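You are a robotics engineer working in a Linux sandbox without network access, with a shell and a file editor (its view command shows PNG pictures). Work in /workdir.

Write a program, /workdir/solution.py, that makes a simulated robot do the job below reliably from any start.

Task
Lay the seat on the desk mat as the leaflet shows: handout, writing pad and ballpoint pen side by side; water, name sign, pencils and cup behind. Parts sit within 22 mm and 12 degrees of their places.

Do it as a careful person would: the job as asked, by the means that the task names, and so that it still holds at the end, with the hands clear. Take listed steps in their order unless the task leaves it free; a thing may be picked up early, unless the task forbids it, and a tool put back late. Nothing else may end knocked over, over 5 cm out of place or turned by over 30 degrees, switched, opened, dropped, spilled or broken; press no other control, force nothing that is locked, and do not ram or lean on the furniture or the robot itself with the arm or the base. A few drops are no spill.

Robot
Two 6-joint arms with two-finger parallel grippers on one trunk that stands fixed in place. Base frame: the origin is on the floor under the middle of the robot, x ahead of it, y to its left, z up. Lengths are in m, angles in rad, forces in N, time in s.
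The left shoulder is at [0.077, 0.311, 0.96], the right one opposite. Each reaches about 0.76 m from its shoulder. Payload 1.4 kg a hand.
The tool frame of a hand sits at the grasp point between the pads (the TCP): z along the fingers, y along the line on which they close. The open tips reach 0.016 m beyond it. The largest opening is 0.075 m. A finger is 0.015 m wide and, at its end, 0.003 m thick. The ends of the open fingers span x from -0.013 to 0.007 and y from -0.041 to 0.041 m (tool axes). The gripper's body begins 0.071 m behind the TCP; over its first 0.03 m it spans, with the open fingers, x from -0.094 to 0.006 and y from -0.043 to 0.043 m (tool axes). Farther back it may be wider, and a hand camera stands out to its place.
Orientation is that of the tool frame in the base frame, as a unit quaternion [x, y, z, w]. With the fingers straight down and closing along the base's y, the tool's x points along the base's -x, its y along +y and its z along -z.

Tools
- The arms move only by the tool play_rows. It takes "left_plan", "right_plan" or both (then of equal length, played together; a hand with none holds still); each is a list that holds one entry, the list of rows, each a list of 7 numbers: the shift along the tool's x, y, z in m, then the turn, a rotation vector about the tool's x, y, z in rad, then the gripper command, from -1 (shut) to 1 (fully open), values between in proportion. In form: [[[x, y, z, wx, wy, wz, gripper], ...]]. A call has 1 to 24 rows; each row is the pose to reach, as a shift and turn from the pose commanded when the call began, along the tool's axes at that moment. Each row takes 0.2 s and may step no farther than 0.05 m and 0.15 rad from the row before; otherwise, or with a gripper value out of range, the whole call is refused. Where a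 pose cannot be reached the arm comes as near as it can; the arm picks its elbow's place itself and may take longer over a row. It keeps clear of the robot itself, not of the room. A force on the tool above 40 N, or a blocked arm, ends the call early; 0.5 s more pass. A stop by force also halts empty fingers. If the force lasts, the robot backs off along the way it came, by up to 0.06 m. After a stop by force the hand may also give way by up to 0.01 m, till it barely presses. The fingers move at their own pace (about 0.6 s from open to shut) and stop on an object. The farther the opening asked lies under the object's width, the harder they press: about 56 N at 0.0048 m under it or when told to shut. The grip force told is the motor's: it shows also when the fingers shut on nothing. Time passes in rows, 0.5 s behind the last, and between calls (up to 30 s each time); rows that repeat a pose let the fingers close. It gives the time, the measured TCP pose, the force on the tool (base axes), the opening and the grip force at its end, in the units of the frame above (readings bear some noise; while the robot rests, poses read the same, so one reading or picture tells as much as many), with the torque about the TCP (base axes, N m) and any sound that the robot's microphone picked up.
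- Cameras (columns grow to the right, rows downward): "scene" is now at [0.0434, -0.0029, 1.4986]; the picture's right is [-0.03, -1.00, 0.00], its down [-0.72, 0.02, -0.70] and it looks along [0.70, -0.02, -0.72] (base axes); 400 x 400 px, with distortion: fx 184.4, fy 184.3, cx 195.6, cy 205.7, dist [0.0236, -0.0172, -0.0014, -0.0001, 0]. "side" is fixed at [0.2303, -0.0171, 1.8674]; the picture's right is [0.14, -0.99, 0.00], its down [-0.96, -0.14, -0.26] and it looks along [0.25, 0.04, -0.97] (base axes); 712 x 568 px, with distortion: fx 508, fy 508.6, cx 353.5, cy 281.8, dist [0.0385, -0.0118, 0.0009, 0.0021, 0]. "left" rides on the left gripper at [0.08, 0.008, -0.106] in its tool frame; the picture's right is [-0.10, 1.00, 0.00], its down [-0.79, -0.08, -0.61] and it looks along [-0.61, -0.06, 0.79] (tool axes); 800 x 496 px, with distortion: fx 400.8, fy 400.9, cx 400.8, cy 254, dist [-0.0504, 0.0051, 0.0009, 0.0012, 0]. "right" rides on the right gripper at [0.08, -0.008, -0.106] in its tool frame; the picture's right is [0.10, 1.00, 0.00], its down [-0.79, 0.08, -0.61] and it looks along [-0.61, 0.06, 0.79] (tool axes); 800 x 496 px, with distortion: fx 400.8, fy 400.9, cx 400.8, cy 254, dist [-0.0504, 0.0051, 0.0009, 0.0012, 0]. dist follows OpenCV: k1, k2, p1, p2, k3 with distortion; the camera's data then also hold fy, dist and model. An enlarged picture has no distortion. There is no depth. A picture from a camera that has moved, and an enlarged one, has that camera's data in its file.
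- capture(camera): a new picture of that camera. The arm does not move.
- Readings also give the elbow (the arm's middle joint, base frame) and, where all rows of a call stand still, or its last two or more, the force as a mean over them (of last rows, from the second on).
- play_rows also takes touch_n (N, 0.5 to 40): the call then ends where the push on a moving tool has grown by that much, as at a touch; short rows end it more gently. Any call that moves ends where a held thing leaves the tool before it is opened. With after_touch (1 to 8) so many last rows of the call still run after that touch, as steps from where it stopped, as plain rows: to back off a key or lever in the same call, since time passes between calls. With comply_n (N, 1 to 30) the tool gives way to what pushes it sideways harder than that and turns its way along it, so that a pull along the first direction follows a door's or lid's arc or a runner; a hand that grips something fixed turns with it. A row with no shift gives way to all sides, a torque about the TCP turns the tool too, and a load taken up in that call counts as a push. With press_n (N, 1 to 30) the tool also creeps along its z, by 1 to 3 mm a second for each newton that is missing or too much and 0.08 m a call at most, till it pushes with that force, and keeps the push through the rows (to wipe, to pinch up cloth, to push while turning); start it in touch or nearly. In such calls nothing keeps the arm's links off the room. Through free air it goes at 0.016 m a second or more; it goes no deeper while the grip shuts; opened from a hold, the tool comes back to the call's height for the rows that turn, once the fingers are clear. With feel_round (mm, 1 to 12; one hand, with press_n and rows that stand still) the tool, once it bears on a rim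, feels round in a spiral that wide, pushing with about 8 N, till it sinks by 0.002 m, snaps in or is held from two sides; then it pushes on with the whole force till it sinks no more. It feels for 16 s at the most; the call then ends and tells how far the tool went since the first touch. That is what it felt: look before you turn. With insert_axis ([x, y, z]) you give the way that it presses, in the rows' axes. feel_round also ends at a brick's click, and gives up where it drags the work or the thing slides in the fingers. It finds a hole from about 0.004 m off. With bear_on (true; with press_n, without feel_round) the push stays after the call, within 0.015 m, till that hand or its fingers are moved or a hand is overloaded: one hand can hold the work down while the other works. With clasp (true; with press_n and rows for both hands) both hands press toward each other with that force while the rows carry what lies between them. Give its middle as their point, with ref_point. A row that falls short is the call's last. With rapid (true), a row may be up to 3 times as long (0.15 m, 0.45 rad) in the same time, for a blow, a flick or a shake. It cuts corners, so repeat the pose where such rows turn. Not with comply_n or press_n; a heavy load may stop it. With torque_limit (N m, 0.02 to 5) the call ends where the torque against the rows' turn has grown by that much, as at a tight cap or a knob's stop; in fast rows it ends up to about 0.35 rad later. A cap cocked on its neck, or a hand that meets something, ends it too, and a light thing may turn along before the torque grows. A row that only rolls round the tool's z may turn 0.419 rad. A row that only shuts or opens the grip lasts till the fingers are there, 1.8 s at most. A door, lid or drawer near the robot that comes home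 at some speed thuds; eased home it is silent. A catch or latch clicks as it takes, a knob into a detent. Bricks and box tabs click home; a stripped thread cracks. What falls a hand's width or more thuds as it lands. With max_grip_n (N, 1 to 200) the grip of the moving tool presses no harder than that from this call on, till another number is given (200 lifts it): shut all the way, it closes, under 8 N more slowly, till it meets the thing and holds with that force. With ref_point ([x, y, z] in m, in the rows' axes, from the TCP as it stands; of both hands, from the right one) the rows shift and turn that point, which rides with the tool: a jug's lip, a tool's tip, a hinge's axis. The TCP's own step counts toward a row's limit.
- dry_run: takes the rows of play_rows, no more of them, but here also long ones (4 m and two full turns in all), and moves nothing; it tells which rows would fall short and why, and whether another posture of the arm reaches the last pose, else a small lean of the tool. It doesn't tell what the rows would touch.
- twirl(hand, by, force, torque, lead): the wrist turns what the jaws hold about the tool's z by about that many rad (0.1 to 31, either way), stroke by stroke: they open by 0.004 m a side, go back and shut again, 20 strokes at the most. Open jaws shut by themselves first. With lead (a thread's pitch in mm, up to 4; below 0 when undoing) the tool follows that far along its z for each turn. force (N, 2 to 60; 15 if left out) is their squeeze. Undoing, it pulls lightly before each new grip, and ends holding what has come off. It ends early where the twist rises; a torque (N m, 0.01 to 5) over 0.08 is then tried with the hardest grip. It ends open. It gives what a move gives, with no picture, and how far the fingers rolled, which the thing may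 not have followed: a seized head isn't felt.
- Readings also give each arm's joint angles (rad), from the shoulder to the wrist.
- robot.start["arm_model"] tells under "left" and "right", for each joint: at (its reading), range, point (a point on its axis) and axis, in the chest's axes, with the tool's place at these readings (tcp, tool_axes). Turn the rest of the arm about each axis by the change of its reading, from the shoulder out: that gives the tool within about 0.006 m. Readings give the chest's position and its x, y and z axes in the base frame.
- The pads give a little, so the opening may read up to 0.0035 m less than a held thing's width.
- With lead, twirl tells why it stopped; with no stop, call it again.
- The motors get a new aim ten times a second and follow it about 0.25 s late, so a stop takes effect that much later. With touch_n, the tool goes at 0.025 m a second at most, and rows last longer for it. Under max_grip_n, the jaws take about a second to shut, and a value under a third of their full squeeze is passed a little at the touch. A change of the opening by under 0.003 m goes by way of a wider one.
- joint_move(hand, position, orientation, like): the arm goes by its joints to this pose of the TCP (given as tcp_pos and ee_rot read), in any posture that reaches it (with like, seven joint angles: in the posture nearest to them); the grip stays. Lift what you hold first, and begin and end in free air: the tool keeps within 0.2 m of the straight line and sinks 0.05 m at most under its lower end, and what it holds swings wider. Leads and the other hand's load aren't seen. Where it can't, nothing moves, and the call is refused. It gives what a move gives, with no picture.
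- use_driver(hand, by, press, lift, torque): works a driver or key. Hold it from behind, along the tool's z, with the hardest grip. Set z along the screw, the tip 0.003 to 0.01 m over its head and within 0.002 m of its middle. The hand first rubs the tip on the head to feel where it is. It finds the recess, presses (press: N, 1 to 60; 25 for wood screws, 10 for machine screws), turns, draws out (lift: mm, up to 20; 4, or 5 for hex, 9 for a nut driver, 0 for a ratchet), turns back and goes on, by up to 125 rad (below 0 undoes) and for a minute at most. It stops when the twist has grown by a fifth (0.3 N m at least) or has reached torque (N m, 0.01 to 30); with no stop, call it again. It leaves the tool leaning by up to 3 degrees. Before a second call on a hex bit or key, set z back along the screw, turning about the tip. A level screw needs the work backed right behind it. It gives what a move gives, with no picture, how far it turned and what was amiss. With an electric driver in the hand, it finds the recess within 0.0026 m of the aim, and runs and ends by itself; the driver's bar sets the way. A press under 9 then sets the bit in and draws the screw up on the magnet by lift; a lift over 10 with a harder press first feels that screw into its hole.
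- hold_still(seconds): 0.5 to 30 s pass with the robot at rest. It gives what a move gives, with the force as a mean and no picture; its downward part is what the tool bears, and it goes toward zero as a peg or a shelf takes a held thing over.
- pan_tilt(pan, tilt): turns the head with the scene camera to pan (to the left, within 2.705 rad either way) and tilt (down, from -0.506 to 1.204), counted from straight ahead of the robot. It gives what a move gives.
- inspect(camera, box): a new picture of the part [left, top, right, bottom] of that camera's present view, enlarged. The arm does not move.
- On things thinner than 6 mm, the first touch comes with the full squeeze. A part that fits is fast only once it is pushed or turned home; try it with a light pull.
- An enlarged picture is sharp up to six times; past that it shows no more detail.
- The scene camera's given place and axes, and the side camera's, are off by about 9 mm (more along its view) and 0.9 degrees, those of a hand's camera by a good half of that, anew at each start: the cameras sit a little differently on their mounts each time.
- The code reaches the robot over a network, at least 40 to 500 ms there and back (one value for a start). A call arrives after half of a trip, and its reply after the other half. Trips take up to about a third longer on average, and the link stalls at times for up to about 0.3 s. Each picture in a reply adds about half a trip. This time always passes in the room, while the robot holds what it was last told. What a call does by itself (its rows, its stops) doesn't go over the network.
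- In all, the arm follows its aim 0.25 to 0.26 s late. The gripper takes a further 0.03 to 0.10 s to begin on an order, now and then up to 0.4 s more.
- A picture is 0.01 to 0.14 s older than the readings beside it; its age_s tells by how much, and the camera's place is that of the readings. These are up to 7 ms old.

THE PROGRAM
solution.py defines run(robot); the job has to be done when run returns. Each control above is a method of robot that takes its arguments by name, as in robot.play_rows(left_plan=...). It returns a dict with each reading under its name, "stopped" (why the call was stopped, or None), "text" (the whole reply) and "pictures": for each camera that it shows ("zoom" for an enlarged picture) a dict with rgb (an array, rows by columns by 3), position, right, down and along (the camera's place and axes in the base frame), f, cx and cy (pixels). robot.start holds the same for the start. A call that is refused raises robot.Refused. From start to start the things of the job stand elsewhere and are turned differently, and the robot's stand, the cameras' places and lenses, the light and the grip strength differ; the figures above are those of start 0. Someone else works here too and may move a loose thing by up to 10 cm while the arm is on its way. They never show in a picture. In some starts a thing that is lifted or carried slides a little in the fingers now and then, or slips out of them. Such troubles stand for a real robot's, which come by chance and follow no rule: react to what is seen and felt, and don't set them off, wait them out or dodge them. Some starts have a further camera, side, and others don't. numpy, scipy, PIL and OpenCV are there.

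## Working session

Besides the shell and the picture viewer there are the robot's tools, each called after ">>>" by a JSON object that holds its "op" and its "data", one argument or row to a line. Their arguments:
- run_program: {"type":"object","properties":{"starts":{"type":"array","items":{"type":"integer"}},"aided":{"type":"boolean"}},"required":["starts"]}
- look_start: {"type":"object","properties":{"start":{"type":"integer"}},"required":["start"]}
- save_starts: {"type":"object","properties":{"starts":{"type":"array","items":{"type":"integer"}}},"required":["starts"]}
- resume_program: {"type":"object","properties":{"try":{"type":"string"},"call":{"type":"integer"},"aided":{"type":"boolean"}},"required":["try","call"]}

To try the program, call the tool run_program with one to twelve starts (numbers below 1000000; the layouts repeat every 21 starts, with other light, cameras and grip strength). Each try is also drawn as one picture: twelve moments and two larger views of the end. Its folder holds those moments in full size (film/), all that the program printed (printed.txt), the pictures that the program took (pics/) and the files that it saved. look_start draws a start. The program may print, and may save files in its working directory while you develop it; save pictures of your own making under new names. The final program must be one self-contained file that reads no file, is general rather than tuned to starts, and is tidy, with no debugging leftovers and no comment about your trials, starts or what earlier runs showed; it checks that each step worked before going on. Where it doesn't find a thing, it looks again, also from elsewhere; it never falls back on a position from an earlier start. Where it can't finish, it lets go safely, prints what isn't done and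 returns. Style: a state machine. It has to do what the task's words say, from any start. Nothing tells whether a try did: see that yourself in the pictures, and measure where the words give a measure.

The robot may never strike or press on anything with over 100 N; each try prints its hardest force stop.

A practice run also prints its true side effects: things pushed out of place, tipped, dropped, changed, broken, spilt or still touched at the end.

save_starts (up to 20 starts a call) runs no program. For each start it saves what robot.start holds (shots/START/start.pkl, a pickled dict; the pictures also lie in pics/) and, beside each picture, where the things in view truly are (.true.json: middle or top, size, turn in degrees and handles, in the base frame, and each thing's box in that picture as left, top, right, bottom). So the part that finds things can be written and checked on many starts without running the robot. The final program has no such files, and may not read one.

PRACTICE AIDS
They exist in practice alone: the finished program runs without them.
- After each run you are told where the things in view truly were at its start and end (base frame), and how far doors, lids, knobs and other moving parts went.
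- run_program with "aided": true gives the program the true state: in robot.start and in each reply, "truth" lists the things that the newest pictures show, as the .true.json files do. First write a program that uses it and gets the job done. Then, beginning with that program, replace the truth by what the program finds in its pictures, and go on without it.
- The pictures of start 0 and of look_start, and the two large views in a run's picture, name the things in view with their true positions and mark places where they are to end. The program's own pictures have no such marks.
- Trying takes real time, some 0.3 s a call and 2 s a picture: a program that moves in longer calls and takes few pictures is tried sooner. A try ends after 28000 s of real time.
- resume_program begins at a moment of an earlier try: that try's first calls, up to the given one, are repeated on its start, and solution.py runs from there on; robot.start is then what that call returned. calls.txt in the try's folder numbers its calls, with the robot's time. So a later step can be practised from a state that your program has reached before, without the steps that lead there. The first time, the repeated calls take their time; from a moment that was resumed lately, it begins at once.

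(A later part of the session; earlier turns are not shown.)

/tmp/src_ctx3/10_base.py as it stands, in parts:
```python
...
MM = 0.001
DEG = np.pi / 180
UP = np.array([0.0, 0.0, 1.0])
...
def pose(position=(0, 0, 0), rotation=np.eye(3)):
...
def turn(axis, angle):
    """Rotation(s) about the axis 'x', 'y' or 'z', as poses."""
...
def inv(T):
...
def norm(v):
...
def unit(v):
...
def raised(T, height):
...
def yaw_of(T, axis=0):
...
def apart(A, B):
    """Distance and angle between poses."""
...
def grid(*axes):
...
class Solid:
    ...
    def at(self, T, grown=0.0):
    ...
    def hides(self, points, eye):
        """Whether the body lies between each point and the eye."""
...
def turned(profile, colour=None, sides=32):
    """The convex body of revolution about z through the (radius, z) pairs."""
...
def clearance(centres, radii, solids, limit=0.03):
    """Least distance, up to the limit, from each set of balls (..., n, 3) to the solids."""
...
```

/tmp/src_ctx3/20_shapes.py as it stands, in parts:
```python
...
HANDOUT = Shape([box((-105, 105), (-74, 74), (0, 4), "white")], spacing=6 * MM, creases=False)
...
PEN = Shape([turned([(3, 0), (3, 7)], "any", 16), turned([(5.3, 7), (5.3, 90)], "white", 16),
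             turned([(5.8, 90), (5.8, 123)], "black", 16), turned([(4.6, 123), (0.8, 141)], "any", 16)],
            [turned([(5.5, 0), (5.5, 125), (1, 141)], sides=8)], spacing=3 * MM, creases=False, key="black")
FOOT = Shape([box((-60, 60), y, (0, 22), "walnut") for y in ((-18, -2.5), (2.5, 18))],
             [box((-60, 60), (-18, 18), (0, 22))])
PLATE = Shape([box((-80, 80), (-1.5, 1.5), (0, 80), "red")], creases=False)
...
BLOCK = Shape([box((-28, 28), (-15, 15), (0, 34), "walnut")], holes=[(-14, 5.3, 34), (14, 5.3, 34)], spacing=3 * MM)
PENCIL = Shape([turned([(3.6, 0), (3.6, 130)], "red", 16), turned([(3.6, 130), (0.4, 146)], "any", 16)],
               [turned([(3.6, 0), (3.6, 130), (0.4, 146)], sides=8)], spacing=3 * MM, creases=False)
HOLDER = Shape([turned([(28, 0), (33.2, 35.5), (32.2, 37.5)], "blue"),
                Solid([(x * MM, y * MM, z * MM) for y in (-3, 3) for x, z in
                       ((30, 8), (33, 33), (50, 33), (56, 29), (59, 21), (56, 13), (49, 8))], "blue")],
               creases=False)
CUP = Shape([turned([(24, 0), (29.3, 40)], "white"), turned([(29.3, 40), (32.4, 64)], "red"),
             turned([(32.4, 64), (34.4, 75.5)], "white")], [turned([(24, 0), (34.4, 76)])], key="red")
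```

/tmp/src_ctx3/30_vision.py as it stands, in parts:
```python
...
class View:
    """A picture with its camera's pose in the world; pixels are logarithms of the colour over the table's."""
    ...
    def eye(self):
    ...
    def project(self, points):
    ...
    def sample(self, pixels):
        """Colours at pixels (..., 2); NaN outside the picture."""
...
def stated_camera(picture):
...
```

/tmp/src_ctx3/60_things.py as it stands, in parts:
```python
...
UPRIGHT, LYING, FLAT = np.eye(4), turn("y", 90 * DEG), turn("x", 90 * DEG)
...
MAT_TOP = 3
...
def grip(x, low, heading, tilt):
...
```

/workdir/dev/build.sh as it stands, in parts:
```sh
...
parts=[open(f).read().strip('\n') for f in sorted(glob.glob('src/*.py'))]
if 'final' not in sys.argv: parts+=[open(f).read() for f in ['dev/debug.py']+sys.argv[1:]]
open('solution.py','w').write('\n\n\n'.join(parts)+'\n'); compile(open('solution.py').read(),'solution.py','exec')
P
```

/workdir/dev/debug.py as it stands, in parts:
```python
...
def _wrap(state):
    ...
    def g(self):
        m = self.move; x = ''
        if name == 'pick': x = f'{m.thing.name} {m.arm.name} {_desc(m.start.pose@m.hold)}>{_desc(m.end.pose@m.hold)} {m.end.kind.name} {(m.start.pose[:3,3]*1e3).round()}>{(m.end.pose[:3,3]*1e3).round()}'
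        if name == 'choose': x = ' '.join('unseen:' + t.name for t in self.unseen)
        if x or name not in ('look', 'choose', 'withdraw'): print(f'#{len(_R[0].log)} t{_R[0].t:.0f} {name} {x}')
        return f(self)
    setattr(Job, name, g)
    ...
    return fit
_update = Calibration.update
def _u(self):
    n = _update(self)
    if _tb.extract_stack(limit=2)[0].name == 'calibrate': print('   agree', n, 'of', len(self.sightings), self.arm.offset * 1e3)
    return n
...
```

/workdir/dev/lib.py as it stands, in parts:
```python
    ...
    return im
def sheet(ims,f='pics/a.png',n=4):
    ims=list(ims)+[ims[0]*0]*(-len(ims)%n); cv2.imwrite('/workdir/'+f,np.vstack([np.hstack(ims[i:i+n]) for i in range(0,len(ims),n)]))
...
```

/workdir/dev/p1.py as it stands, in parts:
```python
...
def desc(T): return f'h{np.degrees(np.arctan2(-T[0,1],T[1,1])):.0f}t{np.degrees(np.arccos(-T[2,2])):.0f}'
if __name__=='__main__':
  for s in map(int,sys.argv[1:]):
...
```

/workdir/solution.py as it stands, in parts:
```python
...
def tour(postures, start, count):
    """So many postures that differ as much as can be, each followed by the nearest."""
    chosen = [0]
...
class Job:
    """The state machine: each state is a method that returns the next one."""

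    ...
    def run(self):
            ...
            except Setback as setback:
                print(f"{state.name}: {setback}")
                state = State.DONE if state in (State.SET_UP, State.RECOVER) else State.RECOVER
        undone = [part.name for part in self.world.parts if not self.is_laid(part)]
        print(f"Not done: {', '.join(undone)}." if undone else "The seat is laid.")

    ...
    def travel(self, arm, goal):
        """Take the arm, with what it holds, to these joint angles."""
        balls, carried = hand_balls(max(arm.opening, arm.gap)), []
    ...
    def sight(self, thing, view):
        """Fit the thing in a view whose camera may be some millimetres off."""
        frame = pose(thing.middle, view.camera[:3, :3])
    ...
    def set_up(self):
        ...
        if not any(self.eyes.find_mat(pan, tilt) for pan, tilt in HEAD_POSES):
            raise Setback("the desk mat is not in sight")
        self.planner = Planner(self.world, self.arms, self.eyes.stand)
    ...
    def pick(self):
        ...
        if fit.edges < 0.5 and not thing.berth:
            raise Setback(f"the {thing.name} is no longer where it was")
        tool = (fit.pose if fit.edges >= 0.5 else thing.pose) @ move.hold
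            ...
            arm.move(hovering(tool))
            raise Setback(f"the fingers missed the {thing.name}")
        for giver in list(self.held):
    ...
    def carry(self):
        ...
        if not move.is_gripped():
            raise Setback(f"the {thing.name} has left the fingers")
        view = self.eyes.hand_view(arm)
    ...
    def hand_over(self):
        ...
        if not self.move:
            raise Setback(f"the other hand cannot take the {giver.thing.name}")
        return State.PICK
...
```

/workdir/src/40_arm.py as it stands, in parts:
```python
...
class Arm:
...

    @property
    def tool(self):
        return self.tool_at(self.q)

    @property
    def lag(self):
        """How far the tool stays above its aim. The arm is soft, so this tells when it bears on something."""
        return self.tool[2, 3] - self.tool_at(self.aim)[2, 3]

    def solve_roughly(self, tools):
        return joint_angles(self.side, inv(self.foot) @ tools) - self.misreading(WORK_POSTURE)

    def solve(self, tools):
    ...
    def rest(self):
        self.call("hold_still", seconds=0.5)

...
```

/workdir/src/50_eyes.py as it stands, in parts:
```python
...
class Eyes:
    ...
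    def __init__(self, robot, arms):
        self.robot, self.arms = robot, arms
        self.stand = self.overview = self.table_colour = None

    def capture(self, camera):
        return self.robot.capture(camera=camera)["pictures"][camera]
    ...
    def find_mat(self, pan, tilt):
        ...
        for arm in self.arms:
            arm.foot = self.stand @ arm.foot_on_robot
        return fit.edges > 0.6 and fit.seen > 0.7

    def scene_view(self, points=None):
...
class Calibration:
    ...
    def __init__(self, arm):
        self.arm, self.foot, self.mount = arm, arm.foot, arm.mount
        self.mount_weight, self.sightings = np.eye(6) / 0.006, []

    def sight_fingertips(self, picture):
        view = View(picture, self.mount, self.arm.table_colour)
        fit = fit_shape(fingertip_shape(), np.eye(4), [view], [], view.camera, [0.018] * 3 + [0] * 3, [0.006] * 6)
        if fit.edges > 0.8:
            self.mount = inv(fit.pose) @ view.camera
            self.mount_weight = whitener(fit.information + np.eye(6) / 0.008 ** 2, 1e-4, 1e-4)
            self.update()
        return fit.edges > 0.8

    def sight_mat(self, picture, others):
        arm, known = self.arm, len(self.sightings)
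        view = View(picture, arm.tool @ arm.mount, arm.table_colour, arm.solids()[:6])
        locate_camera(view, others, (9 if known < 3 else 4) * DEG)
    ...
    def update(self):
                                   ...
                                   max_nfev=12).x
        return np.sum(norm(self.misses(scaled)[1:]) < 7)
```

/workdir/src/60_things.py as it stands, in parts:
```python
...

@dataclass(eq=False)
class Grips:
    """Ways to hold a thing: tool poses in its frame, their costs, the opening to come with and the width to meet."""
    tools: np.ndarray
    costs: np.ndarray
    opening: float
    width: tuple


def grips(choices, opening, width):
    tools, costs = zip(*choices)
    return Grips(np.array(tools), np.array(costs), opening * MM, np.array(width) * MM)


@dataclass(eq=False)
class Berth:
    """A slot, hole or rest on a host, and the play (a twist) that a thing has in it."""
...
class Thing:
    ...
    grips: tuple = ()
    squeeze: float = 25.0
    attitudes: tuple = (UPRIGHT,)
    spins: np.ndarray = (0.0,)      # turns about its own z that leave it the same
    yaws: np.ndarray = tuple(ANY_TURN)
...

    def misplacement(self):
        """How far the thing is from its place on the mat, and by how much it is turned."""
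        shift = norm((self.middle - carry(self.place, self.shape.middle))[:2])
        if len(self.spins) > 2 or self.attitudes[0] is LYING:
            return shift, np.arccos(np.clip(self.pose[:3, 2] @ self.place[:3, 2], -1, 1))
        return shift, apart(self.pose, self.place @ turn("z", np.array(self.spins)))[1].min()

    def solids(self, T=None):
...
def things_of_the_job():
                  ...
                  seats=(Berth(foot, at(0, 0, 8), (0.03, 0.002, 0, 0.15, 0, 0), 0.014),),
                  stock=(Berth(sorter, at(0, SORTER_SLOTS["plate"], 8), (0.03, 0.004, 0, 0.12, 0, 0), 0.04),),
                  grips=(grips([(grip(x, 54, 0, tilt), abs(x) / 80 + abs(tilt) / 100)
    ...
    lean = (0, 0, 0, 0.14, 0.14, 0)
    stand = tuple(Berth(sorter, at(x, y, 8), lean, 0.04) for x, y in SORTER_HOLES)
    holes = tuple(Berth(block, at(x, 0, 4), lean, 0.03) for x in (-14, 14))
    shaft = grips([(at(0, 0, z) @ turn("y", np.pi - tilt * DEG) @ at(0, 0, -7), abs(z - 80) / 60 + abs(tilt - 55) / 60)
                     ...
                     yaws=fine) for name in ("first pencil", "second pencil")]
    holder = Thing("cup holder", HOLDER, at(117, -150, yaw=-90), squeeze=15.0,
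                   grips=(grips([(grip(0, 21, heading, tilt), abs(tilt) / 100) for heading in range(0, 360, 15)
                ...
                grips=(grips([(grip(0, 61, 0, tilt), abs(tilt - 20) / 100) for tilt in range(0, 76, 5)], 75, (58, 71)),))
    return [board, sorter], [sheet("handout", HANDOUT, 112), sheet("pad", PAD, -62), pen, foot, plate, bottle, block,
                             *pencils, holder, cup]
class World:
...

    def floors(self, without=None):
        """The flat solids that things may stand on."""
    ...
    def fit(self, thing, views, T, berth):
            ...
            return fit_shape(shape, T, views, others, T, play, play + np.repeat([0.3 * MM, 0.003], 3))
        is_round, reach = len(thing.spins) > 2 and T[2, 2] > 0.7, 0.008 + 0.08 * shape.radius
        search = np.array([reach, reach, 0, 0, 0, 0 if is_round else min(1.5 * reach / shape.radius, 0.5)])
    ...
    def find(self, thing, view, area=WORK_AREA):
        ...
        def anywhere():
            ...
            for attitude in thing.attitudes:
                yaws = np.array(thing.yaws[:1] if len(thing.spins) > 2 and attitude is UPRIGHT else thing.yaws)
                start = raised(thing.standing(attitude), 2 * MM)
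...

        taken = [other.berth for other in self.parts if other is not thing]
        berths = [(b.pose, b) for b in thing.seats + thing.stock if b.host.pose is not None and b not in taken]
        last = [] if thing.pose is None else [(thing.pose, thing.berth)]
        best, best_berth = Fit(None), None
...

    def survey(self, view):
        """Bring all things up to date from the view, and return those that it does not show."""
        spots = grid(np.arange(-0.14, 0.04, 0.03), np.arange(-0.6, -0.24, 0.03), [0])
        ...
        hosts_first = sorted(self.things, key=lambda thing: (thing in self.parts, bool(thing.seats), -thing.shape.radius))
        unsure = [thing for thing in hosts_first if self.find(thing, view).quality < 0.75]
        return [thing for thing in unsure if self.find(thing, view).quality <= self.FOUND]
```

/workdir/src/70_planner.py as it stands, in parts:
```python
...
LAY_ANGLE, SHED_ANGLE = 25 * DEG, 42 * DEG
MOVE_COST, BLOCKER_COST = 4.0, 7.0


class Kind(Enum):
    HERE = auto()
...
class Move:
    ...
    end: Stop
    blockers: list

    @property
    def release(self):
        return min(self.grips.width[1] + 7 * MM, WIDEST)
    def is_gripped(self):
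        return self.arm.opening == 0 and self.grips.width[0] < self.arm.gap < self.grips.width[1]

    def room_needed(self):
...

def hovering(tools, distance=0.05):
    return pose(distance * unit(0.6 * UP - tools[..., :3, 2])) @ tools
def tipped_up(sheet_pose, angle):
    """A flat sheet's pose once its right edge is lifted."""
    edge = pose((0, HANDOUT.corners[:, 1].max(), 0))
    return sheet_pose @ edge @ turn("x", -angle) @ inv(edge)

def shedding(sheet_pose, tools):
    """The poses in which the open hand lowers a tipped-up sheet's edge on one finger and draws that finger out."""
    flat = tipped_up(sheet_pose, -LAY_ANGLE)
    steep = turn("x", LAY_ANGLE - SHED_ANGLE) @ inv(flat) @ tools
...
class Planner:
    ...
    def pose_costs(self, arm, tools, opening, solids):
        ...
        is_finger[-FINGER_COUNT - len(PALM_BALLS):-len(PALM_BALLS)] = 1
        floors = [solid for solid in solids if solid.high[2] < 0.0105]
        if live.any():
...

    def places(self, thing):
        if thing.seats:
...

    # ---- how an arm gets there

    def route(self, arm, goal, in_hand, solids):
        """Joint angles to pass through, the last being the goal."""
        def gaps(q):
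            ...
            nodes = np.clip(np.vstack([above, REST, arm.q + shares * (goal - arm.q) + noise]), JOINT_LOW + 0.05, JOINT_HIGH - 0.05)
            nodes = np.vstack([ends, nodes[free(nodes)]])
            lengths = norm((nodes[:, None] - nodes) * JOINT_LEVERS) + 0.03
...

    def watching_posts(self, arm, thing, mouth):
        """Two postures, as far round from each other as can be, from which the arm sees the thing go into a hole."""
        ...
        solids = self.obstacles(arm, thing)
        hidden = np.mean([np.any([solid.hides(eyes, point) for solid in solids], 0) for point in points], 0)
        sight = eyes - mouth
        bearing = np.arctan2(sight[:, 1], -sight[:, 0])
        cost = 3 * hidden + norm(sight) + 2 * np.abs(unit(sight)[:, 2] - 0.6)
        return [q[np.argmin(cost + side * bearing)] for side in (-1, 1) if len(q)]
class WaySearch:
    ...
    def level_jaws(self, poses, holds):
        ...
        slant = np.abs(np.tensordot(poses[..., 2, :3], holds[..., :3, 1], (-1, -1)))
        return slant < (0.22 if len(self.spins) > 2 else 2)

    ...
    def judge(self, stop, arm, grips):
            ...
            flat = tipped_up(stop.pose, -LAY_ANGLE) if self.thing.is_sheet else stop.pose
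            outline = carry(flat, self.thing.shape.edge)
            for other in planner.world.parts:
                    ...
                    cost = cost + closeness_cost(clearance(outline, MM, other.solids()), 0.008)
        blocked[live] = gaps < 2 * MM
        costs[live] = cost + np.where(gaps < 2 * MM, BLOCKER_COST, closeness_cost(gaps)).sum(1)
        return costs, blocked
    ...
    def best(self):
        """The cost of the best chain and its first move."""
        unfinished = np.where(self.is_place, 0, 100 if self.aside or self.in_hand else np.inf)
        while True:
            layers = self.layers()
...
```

```bash
cd /workdir && (OMP_NUM_THREADS=1 python dev/rp.py 012_start10 & OMP_NUM_THREADS=1 python dev/rp.py 012_start9; wait); cat > dev/r2.py <<'E'
from lib import *
ims=[]
for run in ('012_start10','012_start9'):
    r=list(fits(run,'*survey'))[-1]; W,arms,P=world_of(r); v=r.views[0]
    g=grid(np.arange(.30,.05,-.0005),np.arange(.42,-.25,-.0005),[0.0]).reshape(500,-1,3)
    im=np.nan_to_num(np.exp(v.sample(v.project(g)))*162-12); im=(np.clip(im/255,0,1)**.7*255).astype('u1')[...,::-1].copy()
    for x in (180,200,220,240): im[(300-x)*2,::8]=(0,0,255); cv2.putText(im,str(x),(0,(300-x)*2),0,.5,(0,0,255))
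    ims.append(im)
    foot=W.parts[3]; T=foot.pose if np.sin(yaw_of(foot.pose))>0 else foot.pose@turn('z',np.pi)
    for tilt in range(35,70,5):
        tool=turn('z',-np.pi/2)@turn('y',np.pi-tilt*DEG); hold=pose((0,-18*MM,22*MM))@tool@pose((-6.5*MM,0,-7*MM)); a=arms[0]; q=a.solve_roughly(T@hold)
        c,rad=a.balls(q,hand_balls(.07)); print(run,tilt,round(joint_room(q),2),[round(1e3*float(clearance(c,rad,[s]))) for s in P.room[:3]],round(1e3*float(clearance(c,rad,W.solids(foot)))))
cv2.imwrite('pics/a.png',np.vstack(ims))
E
python dev/r2.py
```

```text
012_start10 92 of 92 same
012_start9 90 of 90 same
012_start10 35 -0.28 [7, 4, 30] 30
012_start10 40 -0.28 [10, 7, 30] 30
012_start10 45 -0.28 [13, 10, 30] 30
012_start10 50 -0.28 [15, 12, 30] 30
012_start10 55 -0.28 [16, 14, 23] 30
012_start10 60 -0.05 [10, 7, 11] 30
012_start10 65 0.25 [-1, -4, 12] 30
012_start9 35 -0.28 [12, 9, 30] 9
012_start9 40 -0.28 [15, 12, 30] 11
012_start9 45 -0.28 [17, 14, 30] 14
012_start9 50 -0.28 [19, 16, 16] 11
012_start9 55 -0.28 [16, 17, 1] 11
012_start9 60 0.13 [4, 17, -2] -1
012_start9 65 0.33 [-8, 18, -1] -13
```

View /workdir/pics/a.png

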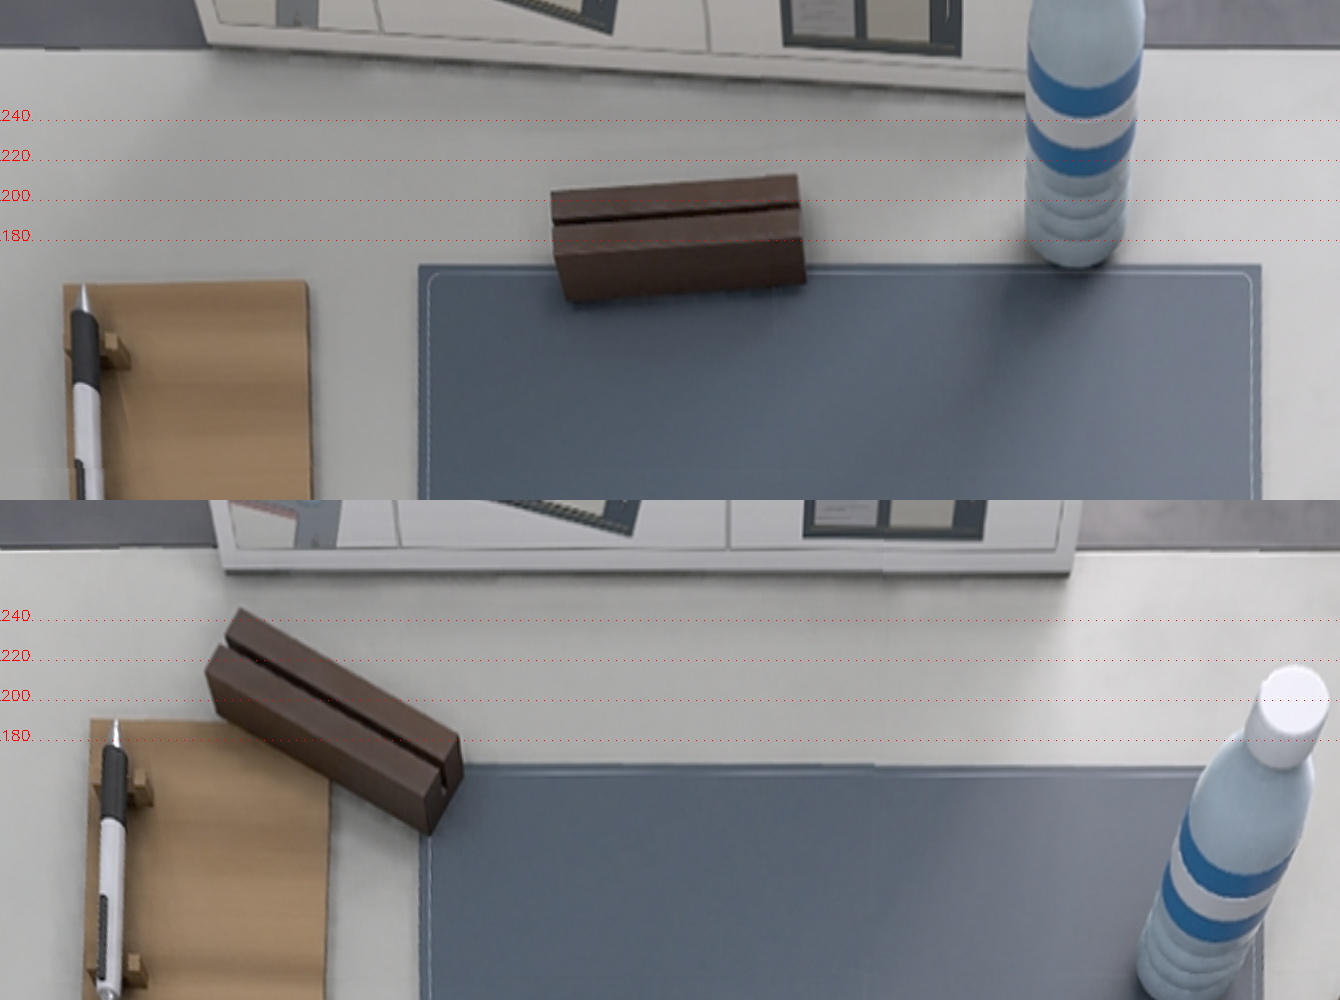

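```bash
cd /workdir && cat > dev/r3.py <<'E'
from lib import *
ims=[]
for s in range(20):
    Tr,m=truth(s); p=load(f'shots/{s}/pics/000_scene.png'); v=View(p,pose(-m)@stated_camera(p))
    g=grid(np.arange(.32,.12,-.002),np.arange(.42,-.28,-.002),[0.0]).reshape(100,-1,3)
    im=np.nan_to_num(np.exp(v.sample(v.project(g)))*162-12); im=(np.clip(im/255,0,1)**.7*255).astype('u1')[...,::-1].copy()
    for x in (165,240): im[(320-x)//2,::6]=(0,0,255)
    ims.append(label(im,str(s)))
sheet(ims)
for run in ('012_start10','012_start9'):
    r=list(fits(run,'*survey'))[-1]; W,arms,P=world_of(r); foot=W.parts[3]; P.room[2]=P.room[2].at(pose((.03,0,0)))
    for lean in (0,10):
      out=''
      for skew in (10,15,20,25,30,35,40,45,50):
        C=[(x,sg,l,t,h) for x in (-60,-45,-30,0,30,45,60) for sg in (-1,1) for l in {lean,-lean} for t in range(20,66,3) for h in (0,180)]
        tools=np.array([foot.pose@turn('z',h*DEG)@raised(turn('x',l*DEG)@grip(x,5,sg*skew,t),.04*abs(np.sin(l*DEG))) for x,sg,l,t,h in C])
        c=P.pose_costs(arms[0],tools,.075,P.obstacles(arms[0],foot)); out+=f' | {skew}: {c.min():.1f} {C[c.argmin()] if np.isfinite(c.min()) else ""}'
      print(run,lean,out)
E
python dev/r3.py
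```

```text
012_start10 0  | 10: inf  | 15: inf  | 20: inf  | 25: inf  | 30: inf  | 35: inf  | 40: inf  | 45: 3.0 (-60, 1, 0, 56, 180) | 50: 1.7 (-60, 1, 0, 56, 180)
012_start10 10  | 10: inf  | 15: inf  | 20: inf  | 25: inf  | 30: inf  | 35: 2.2 (-60, 1, 10, 50, 180) | 40: 0.8 (-45, 1, 10, 50, 180) | 45: 0.3 (-60, 1, 10, 47, 180) | 50: 0.1 (-60, 1, 10, 47, 180)
012_start9 0  | 10: inf  | 15: inf  | 20: inf  | 25: inf  | 30: inf  | 35: inf  | 40: inf  | 45: 3.2 (-45, -1, 0, 53, 0) | 50: 2.0 (-45, -1, 0, 53, 0)
012_start9 10  | 10: inf  | 15: inf  | 20: inf  | 25: inf  | 30: 3.4 (-30, -1, -10, 50, 0) | 35: 1.5 (-30, -1, -10, 47, 0) | 40: 0.8 (-30, -1, -10, 47, 0) | 45: 0.3 (-30, -1, -10, 44, 0) | 50: 0.1 (-30, -1, -10, 44, 0)
```

View /workdir/pics/a.png

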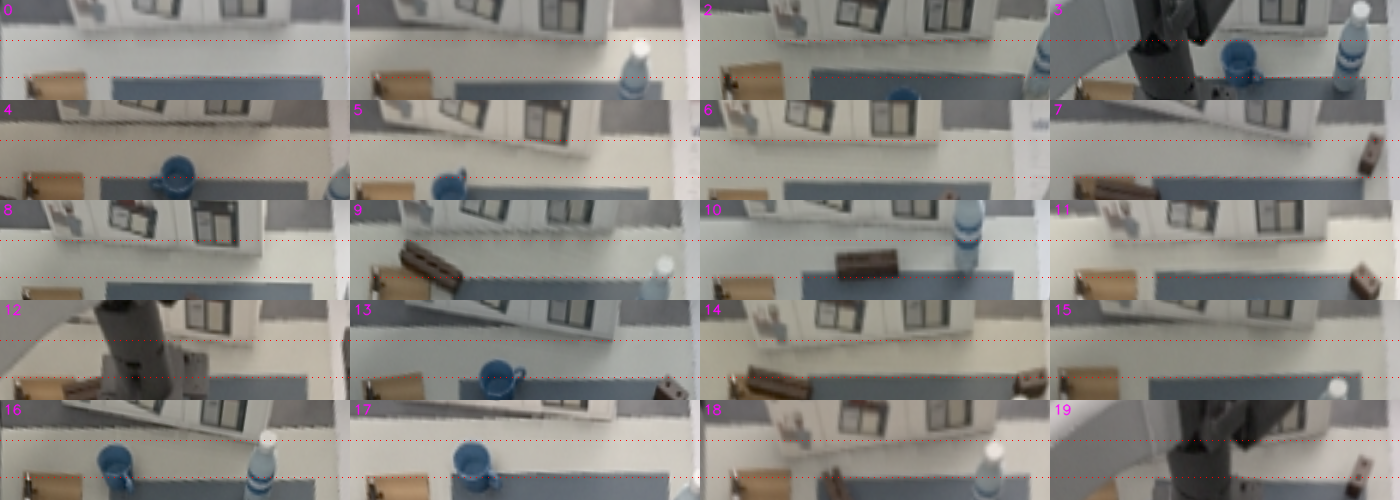

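```bash
cd /workdir && cat > dev/x2.py <<'E'
def corner_pinch(skew, lean, tilt):
    side = np.sign(skew); s = abs(skew) * DEG
    gap = (36 + 12 * np.sin(s)) / np.cos(s)
    return at(-60, 18 * side, 10, skew) @ turn("x", side * lean * DEG) @ at(0, -side * (gap / 2 + 2), -10) @ grip(4, 4 + 1.2 * lean, 0, tilt)
def _best(planner,arms,foot):
    C=[(sk,l,t,h) for sk in (-45,-40,-35,-25,-15,15,25,35,40,45) for l in (0,4,8) for t in range(20,61,3) for h in (0,180)]
    holds=np.array([turn('z',h*DEG)@corner_pinch(sk,l,t) for sk,l,t,h in C]); best=(np.inf,)
    for arm in arms:
        c=np.max([planner.pose_costs(arm,T,.075,planner.obstacles(arm,foot)) for T in (foot.pose@holds,hovering(foot.pose@holds))],0)+[abs(sk)/15+l/8 for sk,l,t,h in C]
        if c.min()<best[0]: best=(c.min(),arm,holds[c.argmin()],C[c.argmin()])
    return best
def _choose(self):
    foot=[p for p in self.world.parts if p.shape is FOOT][0]
    best=_best(self.planner,self.arms,foot); print('best',best[0],best[-1])
    _,arm,hold,_=best; arm.opening=.075; T=foot.pose
    self.travel(arm,arm.solve(hovering(T@hold)))
    T=self.sight(foot,self.eyes.hand_view(arm)).pose
    def rep(n): print('  ',n,'#',len(_R[0].log),'gap',arm.gap,((arm.tool-arm.tool_at(arm.aim))[:3,3]*1e3).round(1),arm.force); self.eyes.capture(arm.name)
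    arm.move(T@hold,pace=.2); rep('at')
    arm.shut(25); rep('shut')
    arm.move(pose((-.02,0,.03))@T@hold); rep('lifted')
    arm.call('hold_still',seconds=8); rep('later')
    goal=at(-60,-20,0)@T@hold; arm.move(raised(goal,.03)); rep('moved'); arm.move(goal,pace=.15); rep('down'); arm.open(.075); arm.move(hovering(goal))
    foot.pose=goal@inv(hold); self.travel(arm,REST); self.look(); print('foot',_mm(T),'>',_mm(foot.pose),[t.name for t in self.unseen])
    return State.DONE
Job.choose=_choose
E
cat > /tmp/o.py <<'E'
import sys; sys.path.insert(0,'/workdir/dev')
from p1 import *
exec(open('/workdir/dev/x2.py').read())
for s in (9,10,14):
    W,arms,P,m=setup(s); b=_best(P,arms,W.parts[3]); print(s,b[0],b[-1])
E
python /tmp/o.py; dev/build.sh dev/x2.py
```

```text
9 3.922265063823496 (-45, 4, 50, 0)
10 3.8527498515576646 (40, 8, 50, 180)
14 1.4302022755797772 (-15, 0, 50, 0)
```

>>> {"op": "run_program", "data": {
  "starts": [10,9],
  "aided": true
}}

```text
start 10: the program ran to its end; ended at 172 s after 120 calls; force stops 0; side effects: none; picture: runs/013_start10/film.png
truly, at the start (base frame, m): handout booklet middle [0.483, -0.181, 0.832], turned 96.0 degrees; blank writing pad middle [0.482, -0.226, 0.832], turned 98.0 degrees; ballpoint pen middle [0.623, 0.439, 0.77], turned 91.0 degrees; sign foot middle [0.721, 0.152, 0.764], turned 94.0 degrees; name plate middle [0.482, -0.271, 0.798], turned -1.0 degrees; sealed water bottle middle [0.742, -0.042, 0.818], turned 55.0 degrees; pencil block middle [0.433, -0.462, 0.767], turned 66.0 degrees; pencil middle [0.389, -0.33, 0.831], turned -91.0 degrees; pencil middle [0.425, -0.33, 0.831], turned -91.0 degrees; cup holder middle [0.404, 0.273, 0.771], turned 83.0 degrees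; guest cup middle [0.419, 0.393, 0.793], turned -89.0 degrees; serving board middle [0.544, 0.396, 0.758], turned -89.0 degrees; paper sorter middle [0.482, -0.261, 0.771], turned -91.0 degrees
truly, at the end (base frame, m): handout booklet middle [0.483, -0.181, 0.832], turned 96.0 degrees; blank writing pad middle [0.482, -0.226, 0.832], turned 98.0 degrees; ballpoint pen middle [0.623, 0.439, 0.77], turned 91.0 degrees; sign foot middle [0.697, 0.13, 0.764], turned 138.0 degrees; name plate middle [0.482, -0.271, 0.798], turned -1.0 degrees; sealed water bottle middle [0.742, -0.042, 0.818], turned 55.0 degrees; pencil block middle [0.433, -0.462, 0.767], turned 66.0 degrees; pencil middle [0.389, -0.33, 0.831], turned -91.0 degrees; pencil middle [0.425, -0.33, 0.831], turned -91.0 degrees; cup holder middle [0.404, 0.273, 0.771], turned 83.0 degrees; guest cup middle [0.419, 0.393, 0.793], turned -89.0 degrees
truly, parts that move: head chair seat turns from 0 (shut) to 90 (open) degrees: 0 at the start, 0 to 0 on the way, 0 at the end
0 setbacks; Not done: handout, pad, pen, sign foot, name plate, bottle, pencil block, first pencil, second pencil, cup holder, cup.

start 9: the program ran to its end; ended at 198 s after 119 calls; force stops 0; side effects: none; picture: runs/013_start9/film.png
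truly, at the start (base frame, m): handout booklet middle [0.494, -0.332, 0.832], turned 91.0 degrees; blank writing pad middle [0.489, -0.376, 0.832], turned 93.0 degrees; ballpoint pen middle [0.654, 0.281, 0.77], turned 88.0 degrees; sign foot middle [0.726, 0.173, 0.766], turned 61.0 degrees; name plate middle [0.485, -0.421, 0.798], turned -6.0 degrees; sealed water bottle middle [0.619, -0.245, 0.82], turned -107.0 degrees; pencil block middle [0.449, -0.244, 0.77], turned 18.0 degrees; pencil middle [0.387, -0.472, 0.831], turned -96.0 degrees; pencil middle [0.423, -0.475, 0.831], turned -96.0 degrees; cup holder middle [0.541, 0.044, 0.771], turned -45.0 degrees; guest cup middle [0.449, 0.247, 0.793], turned -92.0 degrees; paper sorter middle [0.486, -0.411, 0.771], turned -96.0 degrees; serving board middle [0.574, 0.243, 0.758], turned -92.0 degrees
truly, at the end (base frame, m): handout booklet middle [0.494, -0.332, 0.832], turned 91.0 degrees; blank writing pad middle [0.489, -0.376, 0.832], turned 93.0 degrees; ballpoint pen middle [0.654, 0.281, 0.77], turned 88.0 degrees; sign foot middle [0.699, 0.142, 0.763], turned 17.0 degrees; name plate middle [0.485, -0.421, 0.798], turned -6.0 degrees; sealed water bottle middle [0.619, -0.245, 0.82], turned -107.0 degrees; pencil block middle [0.449, -0.244, 0.77], turned 18.0 degrees; pencil middle [0.387, -0.472, 0.831], turned -96.0 degrees; pencil middle [0.423, -0.475, 0.831], turned -96.0 degrees; cup holder middle [0.541, 0.044, 0.771], turned -45.0 degrees; guest cup middle [0.449, 0.247, 0.793], turned -92.0 degrees; paper sorter middle [0.486, -0.411, 0.771], turned -96.0 degrees
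truly, parts that move: head chair seat turns from 0 (shut) to 90 (open) degrees: 0 at the start, 0 to 0 on the way, 0 at the end
0 setbacks; Not done: handout, pad, pen, sign foot, name plate, bottle, pencil block, first pencil, second pencil, cup holder, cup.
```

```bash
cd /workdir && tail -n +7 runs/013_start10/log.txt; tail -n +7 runs/013_start9/log.txt; for s in 10 9; do W=370 python dev/raw.py 013_start$s $(grep -E "^   (at|shut|lifted|later) " runs/013_start$s/log.txt | awk '{print $3}'); cp pics/a.png /tmp/a$s.png; done; python -c "
import cv2,numpy as np; cv2.imwrite('/workdir/pics/a.png',np.vstack([cv2.imread(f'/tmp/a{s}.png') for s in (10,9)]))"
```

```text
best 4.4390895615646135 (45, 8, 56, 180)
   #95 sight FOOT 0.93/0.73/1.00 [-2.1  1.7  1.   0.2 -0.3 -0.2]
   at # 96 gap 0.0748 [1.4 0.6 1.3] [-7.3  1.1  1.5]
   shut # 99 gap 0.036 [0.2 0.3 0.9] [-1.8  0.1  2. ]
   lifted # 101 gap 0.0354 [-2.7  0.7 -4.2] [ 6.6 -0.5 -2.9]
   later # 103 gap 0.0354 [-2.9  0.7 -3.7] [ 3.7  0.  -1.8]
   moved # 105 gap 0.0354 [-1.7  0.8 -3.4] [ 5.8 -0.8 -3.8]
   down # 107 gap 0.0356 [ 0.2 -0.5  1.7] [-1.5  0.9  2.1]
foot [165.3  74.8   4.    5.5   5.2  94.1] > [142.6  54.9   3.    0.1  -0.  138.7] []
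Not done: handout, pad, pen, sign foot, name plate, bottle, pencil block, first pencil, second pencil, cup holder, cup.
best 4.193054757377873 (-45, 8, 50, 0)
   #94 sight FOOT 0.94/0.91/1.00 [ 2.8  1.8 -0.1 -0.3  0.2  0.4]
   at # 95 gap 0.0749 [ 0.1 -0.7  1.2] [-12.4   4.    2.7]
   shut # 98 gap 0.0356 [-0.5  0.1  0.6] [-5.7  2.1  0.3]
   lifted # 100 gap 0.0356 [-3.   1.1 -3.4] [12.  -3.  -3.5]
   later # 102 gap 0.0356 [-3.5  1.1 -4.1] [ 3.8 -1.1 -1.6]
   moved # 104 gap 0.0356 [-2.6  1.1 -3.1] [ 4.5 -1.  -1.6]
   down # 106 gap 0.0356 [-1.5  0.6  0.7] [-1.5 -0.1  2.5]
foot [171.8 251.    6.6   1.8  -1.2  61.1] > [145.5 216.8   2.4  -3.9   0.7  16.8] []
Not done: handout, pad, pen, sign foot, name plate, bottle, pencil block, first pencil, second pencil, cup holder, cup.
```

View /workdir/pics/a.png

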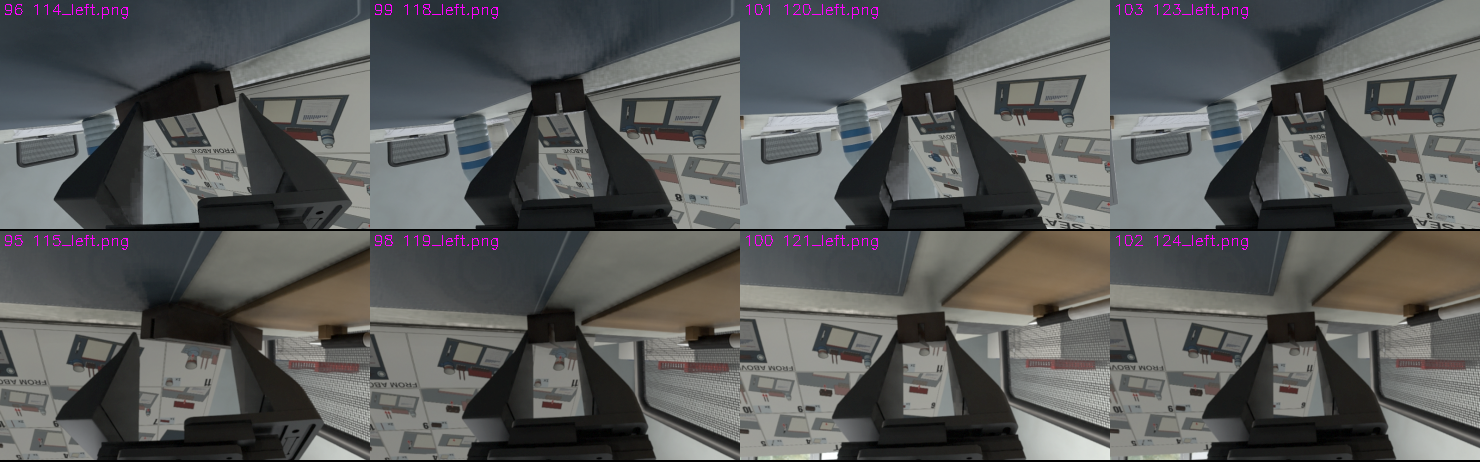

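```bash
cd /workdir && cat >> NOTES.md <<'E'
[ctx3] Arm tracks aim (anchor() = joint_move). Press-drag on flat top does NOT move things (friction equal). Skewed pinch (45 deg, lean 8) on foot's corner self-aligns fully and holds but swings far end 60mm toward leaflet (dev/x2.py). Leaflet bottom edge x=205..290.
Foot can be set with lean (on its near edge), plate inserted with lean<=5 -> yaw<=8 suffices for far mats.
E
python - <<'E'
import sys; sys.path.insert(0,'dev'); from ed import *
# things
sub('60','''    squeeze: float = 25.0
''','''    squeeze: float = 25.0
    least_gap: float = 0.0          # how far the jaws may shut on it
''')
sub('60','''    def misplacement(self):
        """How far the thing is from its place on the mat, and by how much it is turned."""
        shift = norm((self.middle - carry(self.place, self.shape.middle))[:2])
        if len(self.spins) > 2 or self.attitudes[0] is LYING:
            return shift, np.arccos(np.clip(self.pose[:3, 2] @ self.place[:3, 2], -1, 1))
        return shift, apart(self.pose, self.place @ turn("z", np.array(self.spins)))[1].min()
''','''    @property
    def is_round(self):
        return len(self.spins) > 2

    def is_within(self, shift, angle):
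        """Whether the thing is no farther than this from its place on the mat, and turned by no more."""
        if self.is_round or self.attitudes[0] is LYING:
            turned_by = np.arccos(np.clip(self.pose[:3, 2] @ self.place[:3, 2], -1, 1))
        else:
            turned_by = apart(self.pose, self.place @ turn("z", np.array(self.spins)))[1].min()
        return turned_by < angle and norm((self.middle - carry(self.place, self.shape.middle))[:2]) < shift
''')
sub('60','is_round, reach = len(thing.spins) > 2 and','is_round, reach = thing.is_round and')
sub('60','if len(thing.spins) > 2 and attitude is UPRIGHT','if thing.is_round and attitude is UPRIGHT')
sub('60','Berth(block, at(x, 0, 4), lean, 0.03)','Berth(block, at(x, 0, 6), lean, 0.028)')
sub('60','Berth(sorter, at(x, y, 8), lean, 0.04)','Berth(sorter, at(x, y, 8), lean, 0.035)')
sub('60','(0.03, 0.004, 0, 0.12, 0, 0), 0.04)','(0.03, 0.004, 0, 0.12, 0, 0), 0.035)')
cut('60','    holder = Thing(','    return [board, sorter]','''    flats = [(heading, tilt, 0) for heading in (-150, -30, 0, 30, 150, 180) for tilt in tilts]
    flats += [(side * heading, tilt, 1) for side in (-1, 1) for heading, clear_of_handle in ((60, tilts[8:]), (120, tilts[:13]))
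              for tilt in clear_of_handle]
    holder = Thing("cup holder", HOLDER, at(117, -150, yaw=-90), squeeze=15.0,
                   grips=(grips([(grip(0, 21, heading, tilt), cost + abs(tilt) / 100) for heading, tilt, cost in flats],
                                75, (60, 69)),))
    cup = Thing("cup", CUP, seats=(Berth(holder, at(0, 0, 3), (0.005, 0.005, 0.005, 0, 0, 0), 0.034),),
                spins=ANY_TURN, squeeze=3.5, least_gap=57 * MM, attitudes=(UPRIGHT, turn("y", 82 * DEG)),
                grips=(grips([(grip(0, 61, 0, tilt), abs(tilt - 20) / 100) for tilt in range(0, 76, 5)], 75, (58.5, 71)),))
''')
sub('60','''    def floors(self''','''    def riders(self, host):
        return [part for part in self.parts if part.berth and part.berth.host is host]

    def vacant(self, berths, thing):
        taken = [other.berth for other in self.parts if other is not thing]
        return [berth for berth in berths if berth.host.pose is not None and berth not in taken]

    def floors(self''')
sub('60','''        taken = [other.berth for other in self.parts if other is not thing]
        berths = [(b.pose, b) for b in thing.seats + thing.stock if b.host.pose is not None and b not in taken]
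''','''        berths = [(berth.pose, berth) for berth in self.vacant(thing.seats + thing.stock, thing)]
''')
sub('60','''    def survey(self, view):
        """Bring all things up to date from the view, and return those that it does not show."""''','''    def survey(self, view, held=()):
        """Bring all things but those held up to date from the view, and return those that it does not show."""''')
sub('60','unsure = [thing for thing in hosts_first if self.find','unsure = [thing for thing in hosts_first if thing not in held and self.find')
# planner
sub('70','''    blockers: list

''','''    blockers: list
    keep_clear: tuple = ()

''')
sub('70','''        return self.arm.opening == 0 and self.grips.width[0] < self.arm.gap < self.grips.width[1]
''','''        return self.arm.opening < self.grips.width[0] < self.arm.gap < self.grips.width[1]

    def over_mouth(self, height):
        """The tool's pose when the thing's lower end is this high over the mouth of the berth that it is to go into."""
        return self.end.pose @ pose((self.end.berth.depth + height) * UP) @ self.hold
''')
sub('70','''def hovering(tools''','''@dataclass(eq=False)
class Push:
    """One arm shifts a thing with its fingertips; start and end are poses of the tool."""
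    thing: Thing
    arm: Arm
    opening: float
    start: np.ndarray
    end: np.ndarray


def leaning(T, pivot, angle):
    """The pose turned about its own x, through a pivot in its own frame."""
    return T @ pose(pivot) @ turn("x", angle) @ pose(-np.asarray(pivot))


def hovering(tools''')
cut('70','    edge = pose((0, HANDOUT','\n\ndef shedding','''    return leaning(sheet_pose, (0, HANDOUT.corners[:, 1].max(), 0), -angle)
''')
cut('70','    def places(self','    # ---- how an arm gets there','''    def berth_stops(self, kind, thing, berths):
        """The plate may lean in its slot, which lets the hand reach farther."""
        leans = (0, -3, 3, -6, 6) if thing.shape is PLATE else (0,)
        return [Stop(kind, leaning(berth.pose, berth.depth * UP, lean * DEG), (lean / 5) ** 2, berth)
                for berth in self.world.vacant(berths, thing) for lean in leans]

    def places(self, thing):
        if thing.seats:
            return self.berth_stops(Kind.PLACE, thing, thing.seats)
        if thing.shape is FOOT:
            return self.foot_places(thing)
        offsets = grid([0, -5, -9, -13], [0, -5, 5], [0] if thing.is_round or thing.is_sheet else [0, -4, 4])
        poses = [pose(thing.place[:3, 3]) @ at(x, y, 0, yaw) @ pose(rotation=thing.place[:3, :3]) for x, y, yaw in offsets]
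        return [Stop(Kind.PLACE, tipped_up(T, LAY_ANGLE) if thing.is_sheet else T, norm(offset / [7, 7, 3]) ** 2)
                for T, offset in zip(poses, offsets)]

    def foot_places(self, foot):
        """Where the plate can be put in. That may ask for a foot set short and turned, to be pushed square afterwards.

        A foot that is let down on its near edge can be set farther than a level one.
        """
        plate = next(part for part in self.world.parts if part.seats and part.seats[0].host is foot)
        stops = [Stop(Kind.PLACE, at(x, 0, 0) @ foot.place @ turn("z", yaw * DEG), (x / 9) ** 2 + (yaw / 5) ** 2)
                 for x in (0, -4, -8, -12, -16, -24, -32) for yaw in range(-16, 17, 2) if abs(yaw) <= 3 - x / 2]
        if plate.berth in plate.stock:
            seat = leaning(plate.seats[0].local, plate.seats[0].depth * UP, -4 * DEG)
            way = [Stop(Kind.HERE, plate.pose), *self.meeting_points(plate),
                   *(Stop(Kind.PLACE, at(3, 0, 0) @ stop.pose @ seat) for stop in stops)]
            search = WaySearch(self, plate, way, list(itertools.product(self.arms, plate.grips)), [])
            for index in range(1, len(way) - len(stops)):
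                search.check(index)
            arrival = np.min([layer[0] for layer in search.layers()], 0)[-len(stops):]
            stops = [replace(stop, cost=stop.cost + min(cost, 60)) for stop, cost in zip(stops, arrival)]
        return [replace(stop, pose=leaning(stop.pose, (0, FOOT.corners[:, 1].max(), 0), -lean * DEG), cost=stop.cost + lean / 12)
                for stop in stops for lean in (0, 7, 13, 18)]

    def meeting_points(self, thing):
        """Where the plate, which cannot be set down on its way, may pass from one hand to the other."""
        points = grid([0.36, 0.43], [-0.04, 0.04], [0], [70, 90, 110]) if thing.shape is PLATE else []
        poses = [pose(carry(self.stand, point[:3]) * [1, 1, 0] + 0.15 * UP) @ turn("z", point[3] * DEG) for point in points]
        return [Stop(Kind.AIR, T, 2.0 * (T[0, 3] < TABLE.low[0] + 0.08)) for T in poses]

    def free_spots(self, thing, earlier, keep_clear):
        """Level spots on which the thing is out of the way, if it can be also of the parts to be laid before it."""
        if thing.is_sheet or thing.shape is PLATE:
            return []
        board = self.world.supports[0]
        points = [grid(np.arange(-0.135, 0.14, 0.027), np.arange(-0.18, 0.19, 0.03), [0]), self.world.bare_spots]
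        if board.pose is not None:
            points.append(carry(board.pose, grid(np.arange(-0.12, 0.13, 0.02), [-0.03, -0.015, 0, 0.02], [0])))
        poses = []
        for attitude in thing.attitudes[:1 if thing.pose[2, 2] > 0.5 else None]:
            yaws = np.zeros(1) if attitude is UPRIGHT and thing.is_round else ANY_TURN[:len(thing.yaws)]
            poses.append((pose(np.vstack(points))[:, None] @ turn("z", yaws) @ thing.standing(attitude)).reshape(-1, 4, 4))
        poses = np.vstack(poses)
        poses = poses[self.random.permutation(len(poses))[:4000]]
        cloud = carry(poses, thing.shape.cloud)
        heights = self.world.heights(cloud + 7 * MM * unit(cloud - cloud.mean(1, keepdims=True)))
        gap = clearance(cloud, 0, [solid for solid in self.world.solids(thing) if solid.high[2] > FLOOR_TOP], 0.06)
        cost = closeness_cost(gap - 0.014, 0.046) + 0.3 * self.random.random(len(poses))
        cost += 12 * cloud[..., 2].max(1) * (heights[:, 0] > 0) + (heights[:, 0] > 6 * MM) + 20 * (thing.shape is PENCIL)
        for part in earlier:
            cost += 5 * np.clip(1.3 - clearance(cloud, 0, part.solids(part.final_pose), 0.04) / 0.03, 0, 1)
        usable = (np.ptp(heights, axis=1) < MM) & (clearance(cloud, 0, keep_clear) > 0.02) & np.isfinite(cost)
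        usable &= (norm((poses[:, :2, 3] - thing.final_pose[:2, 3])) > 0.045) & (cloud[..., 0].min(1) > TABLE.low[0] + 0.045)
        order = np.argsort(np.where(usable, cost, np.inf))[:usable.sum()]
        order = np.r_[order[:150], order[150::len(order) // 400 + 1]]
        return [Stop(Kind.ASIDE, raised(poses[k], heights[k, 0]), cost[k]) for k in order]

    # ---- what to do next

    def plan(self, thing, loose, earlier=(), keep_clear=(), hands=None, in_hand=False):
        """The first move on the best way to the thing's place, or None. With keep_clear, that move sets it aside."""
        stops = [Stop(Kind.HERE, thing.pose, berth=thing.berth)] + ([] if keep_clear and thing.seats else self.places(thing))
        hands = hands or list(itertools.product(self.arms, thing.grips))
        if not keep_clear:
            cost, move = WaySearch(self, thing, stops, hands, loose, in_hand).best()
            if move and cost - BLOCKER_COST * len(move.blockers) - min(stop.cost for stop in stops[1:]) < 2.4 * MOVE_COST:
                return move
        stops += self.meeting_points(thing) + self.free_spots(thing, earlier, keep_clear)
        if thing.seats and thing.berth not in thing.stock:
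            stops += self.berth_stops(Kind.ASIDE, thing, thing.stock)
        move = WaySearch(self, thing, stops, hands, loose, in_hand, bool(keep_clear)).best()[1]
        return move and replace(move, keep_clear=keep_clear)

    def shut_in(self, move, loose):
        """The loose things that a hand can take now, but hardly once the move is made."""
        def ease(other):
            search = WaySearch(self, other, [Stop(Kind.HERE, other.pose)], list(itertools.product(self.arms, other.grips)),
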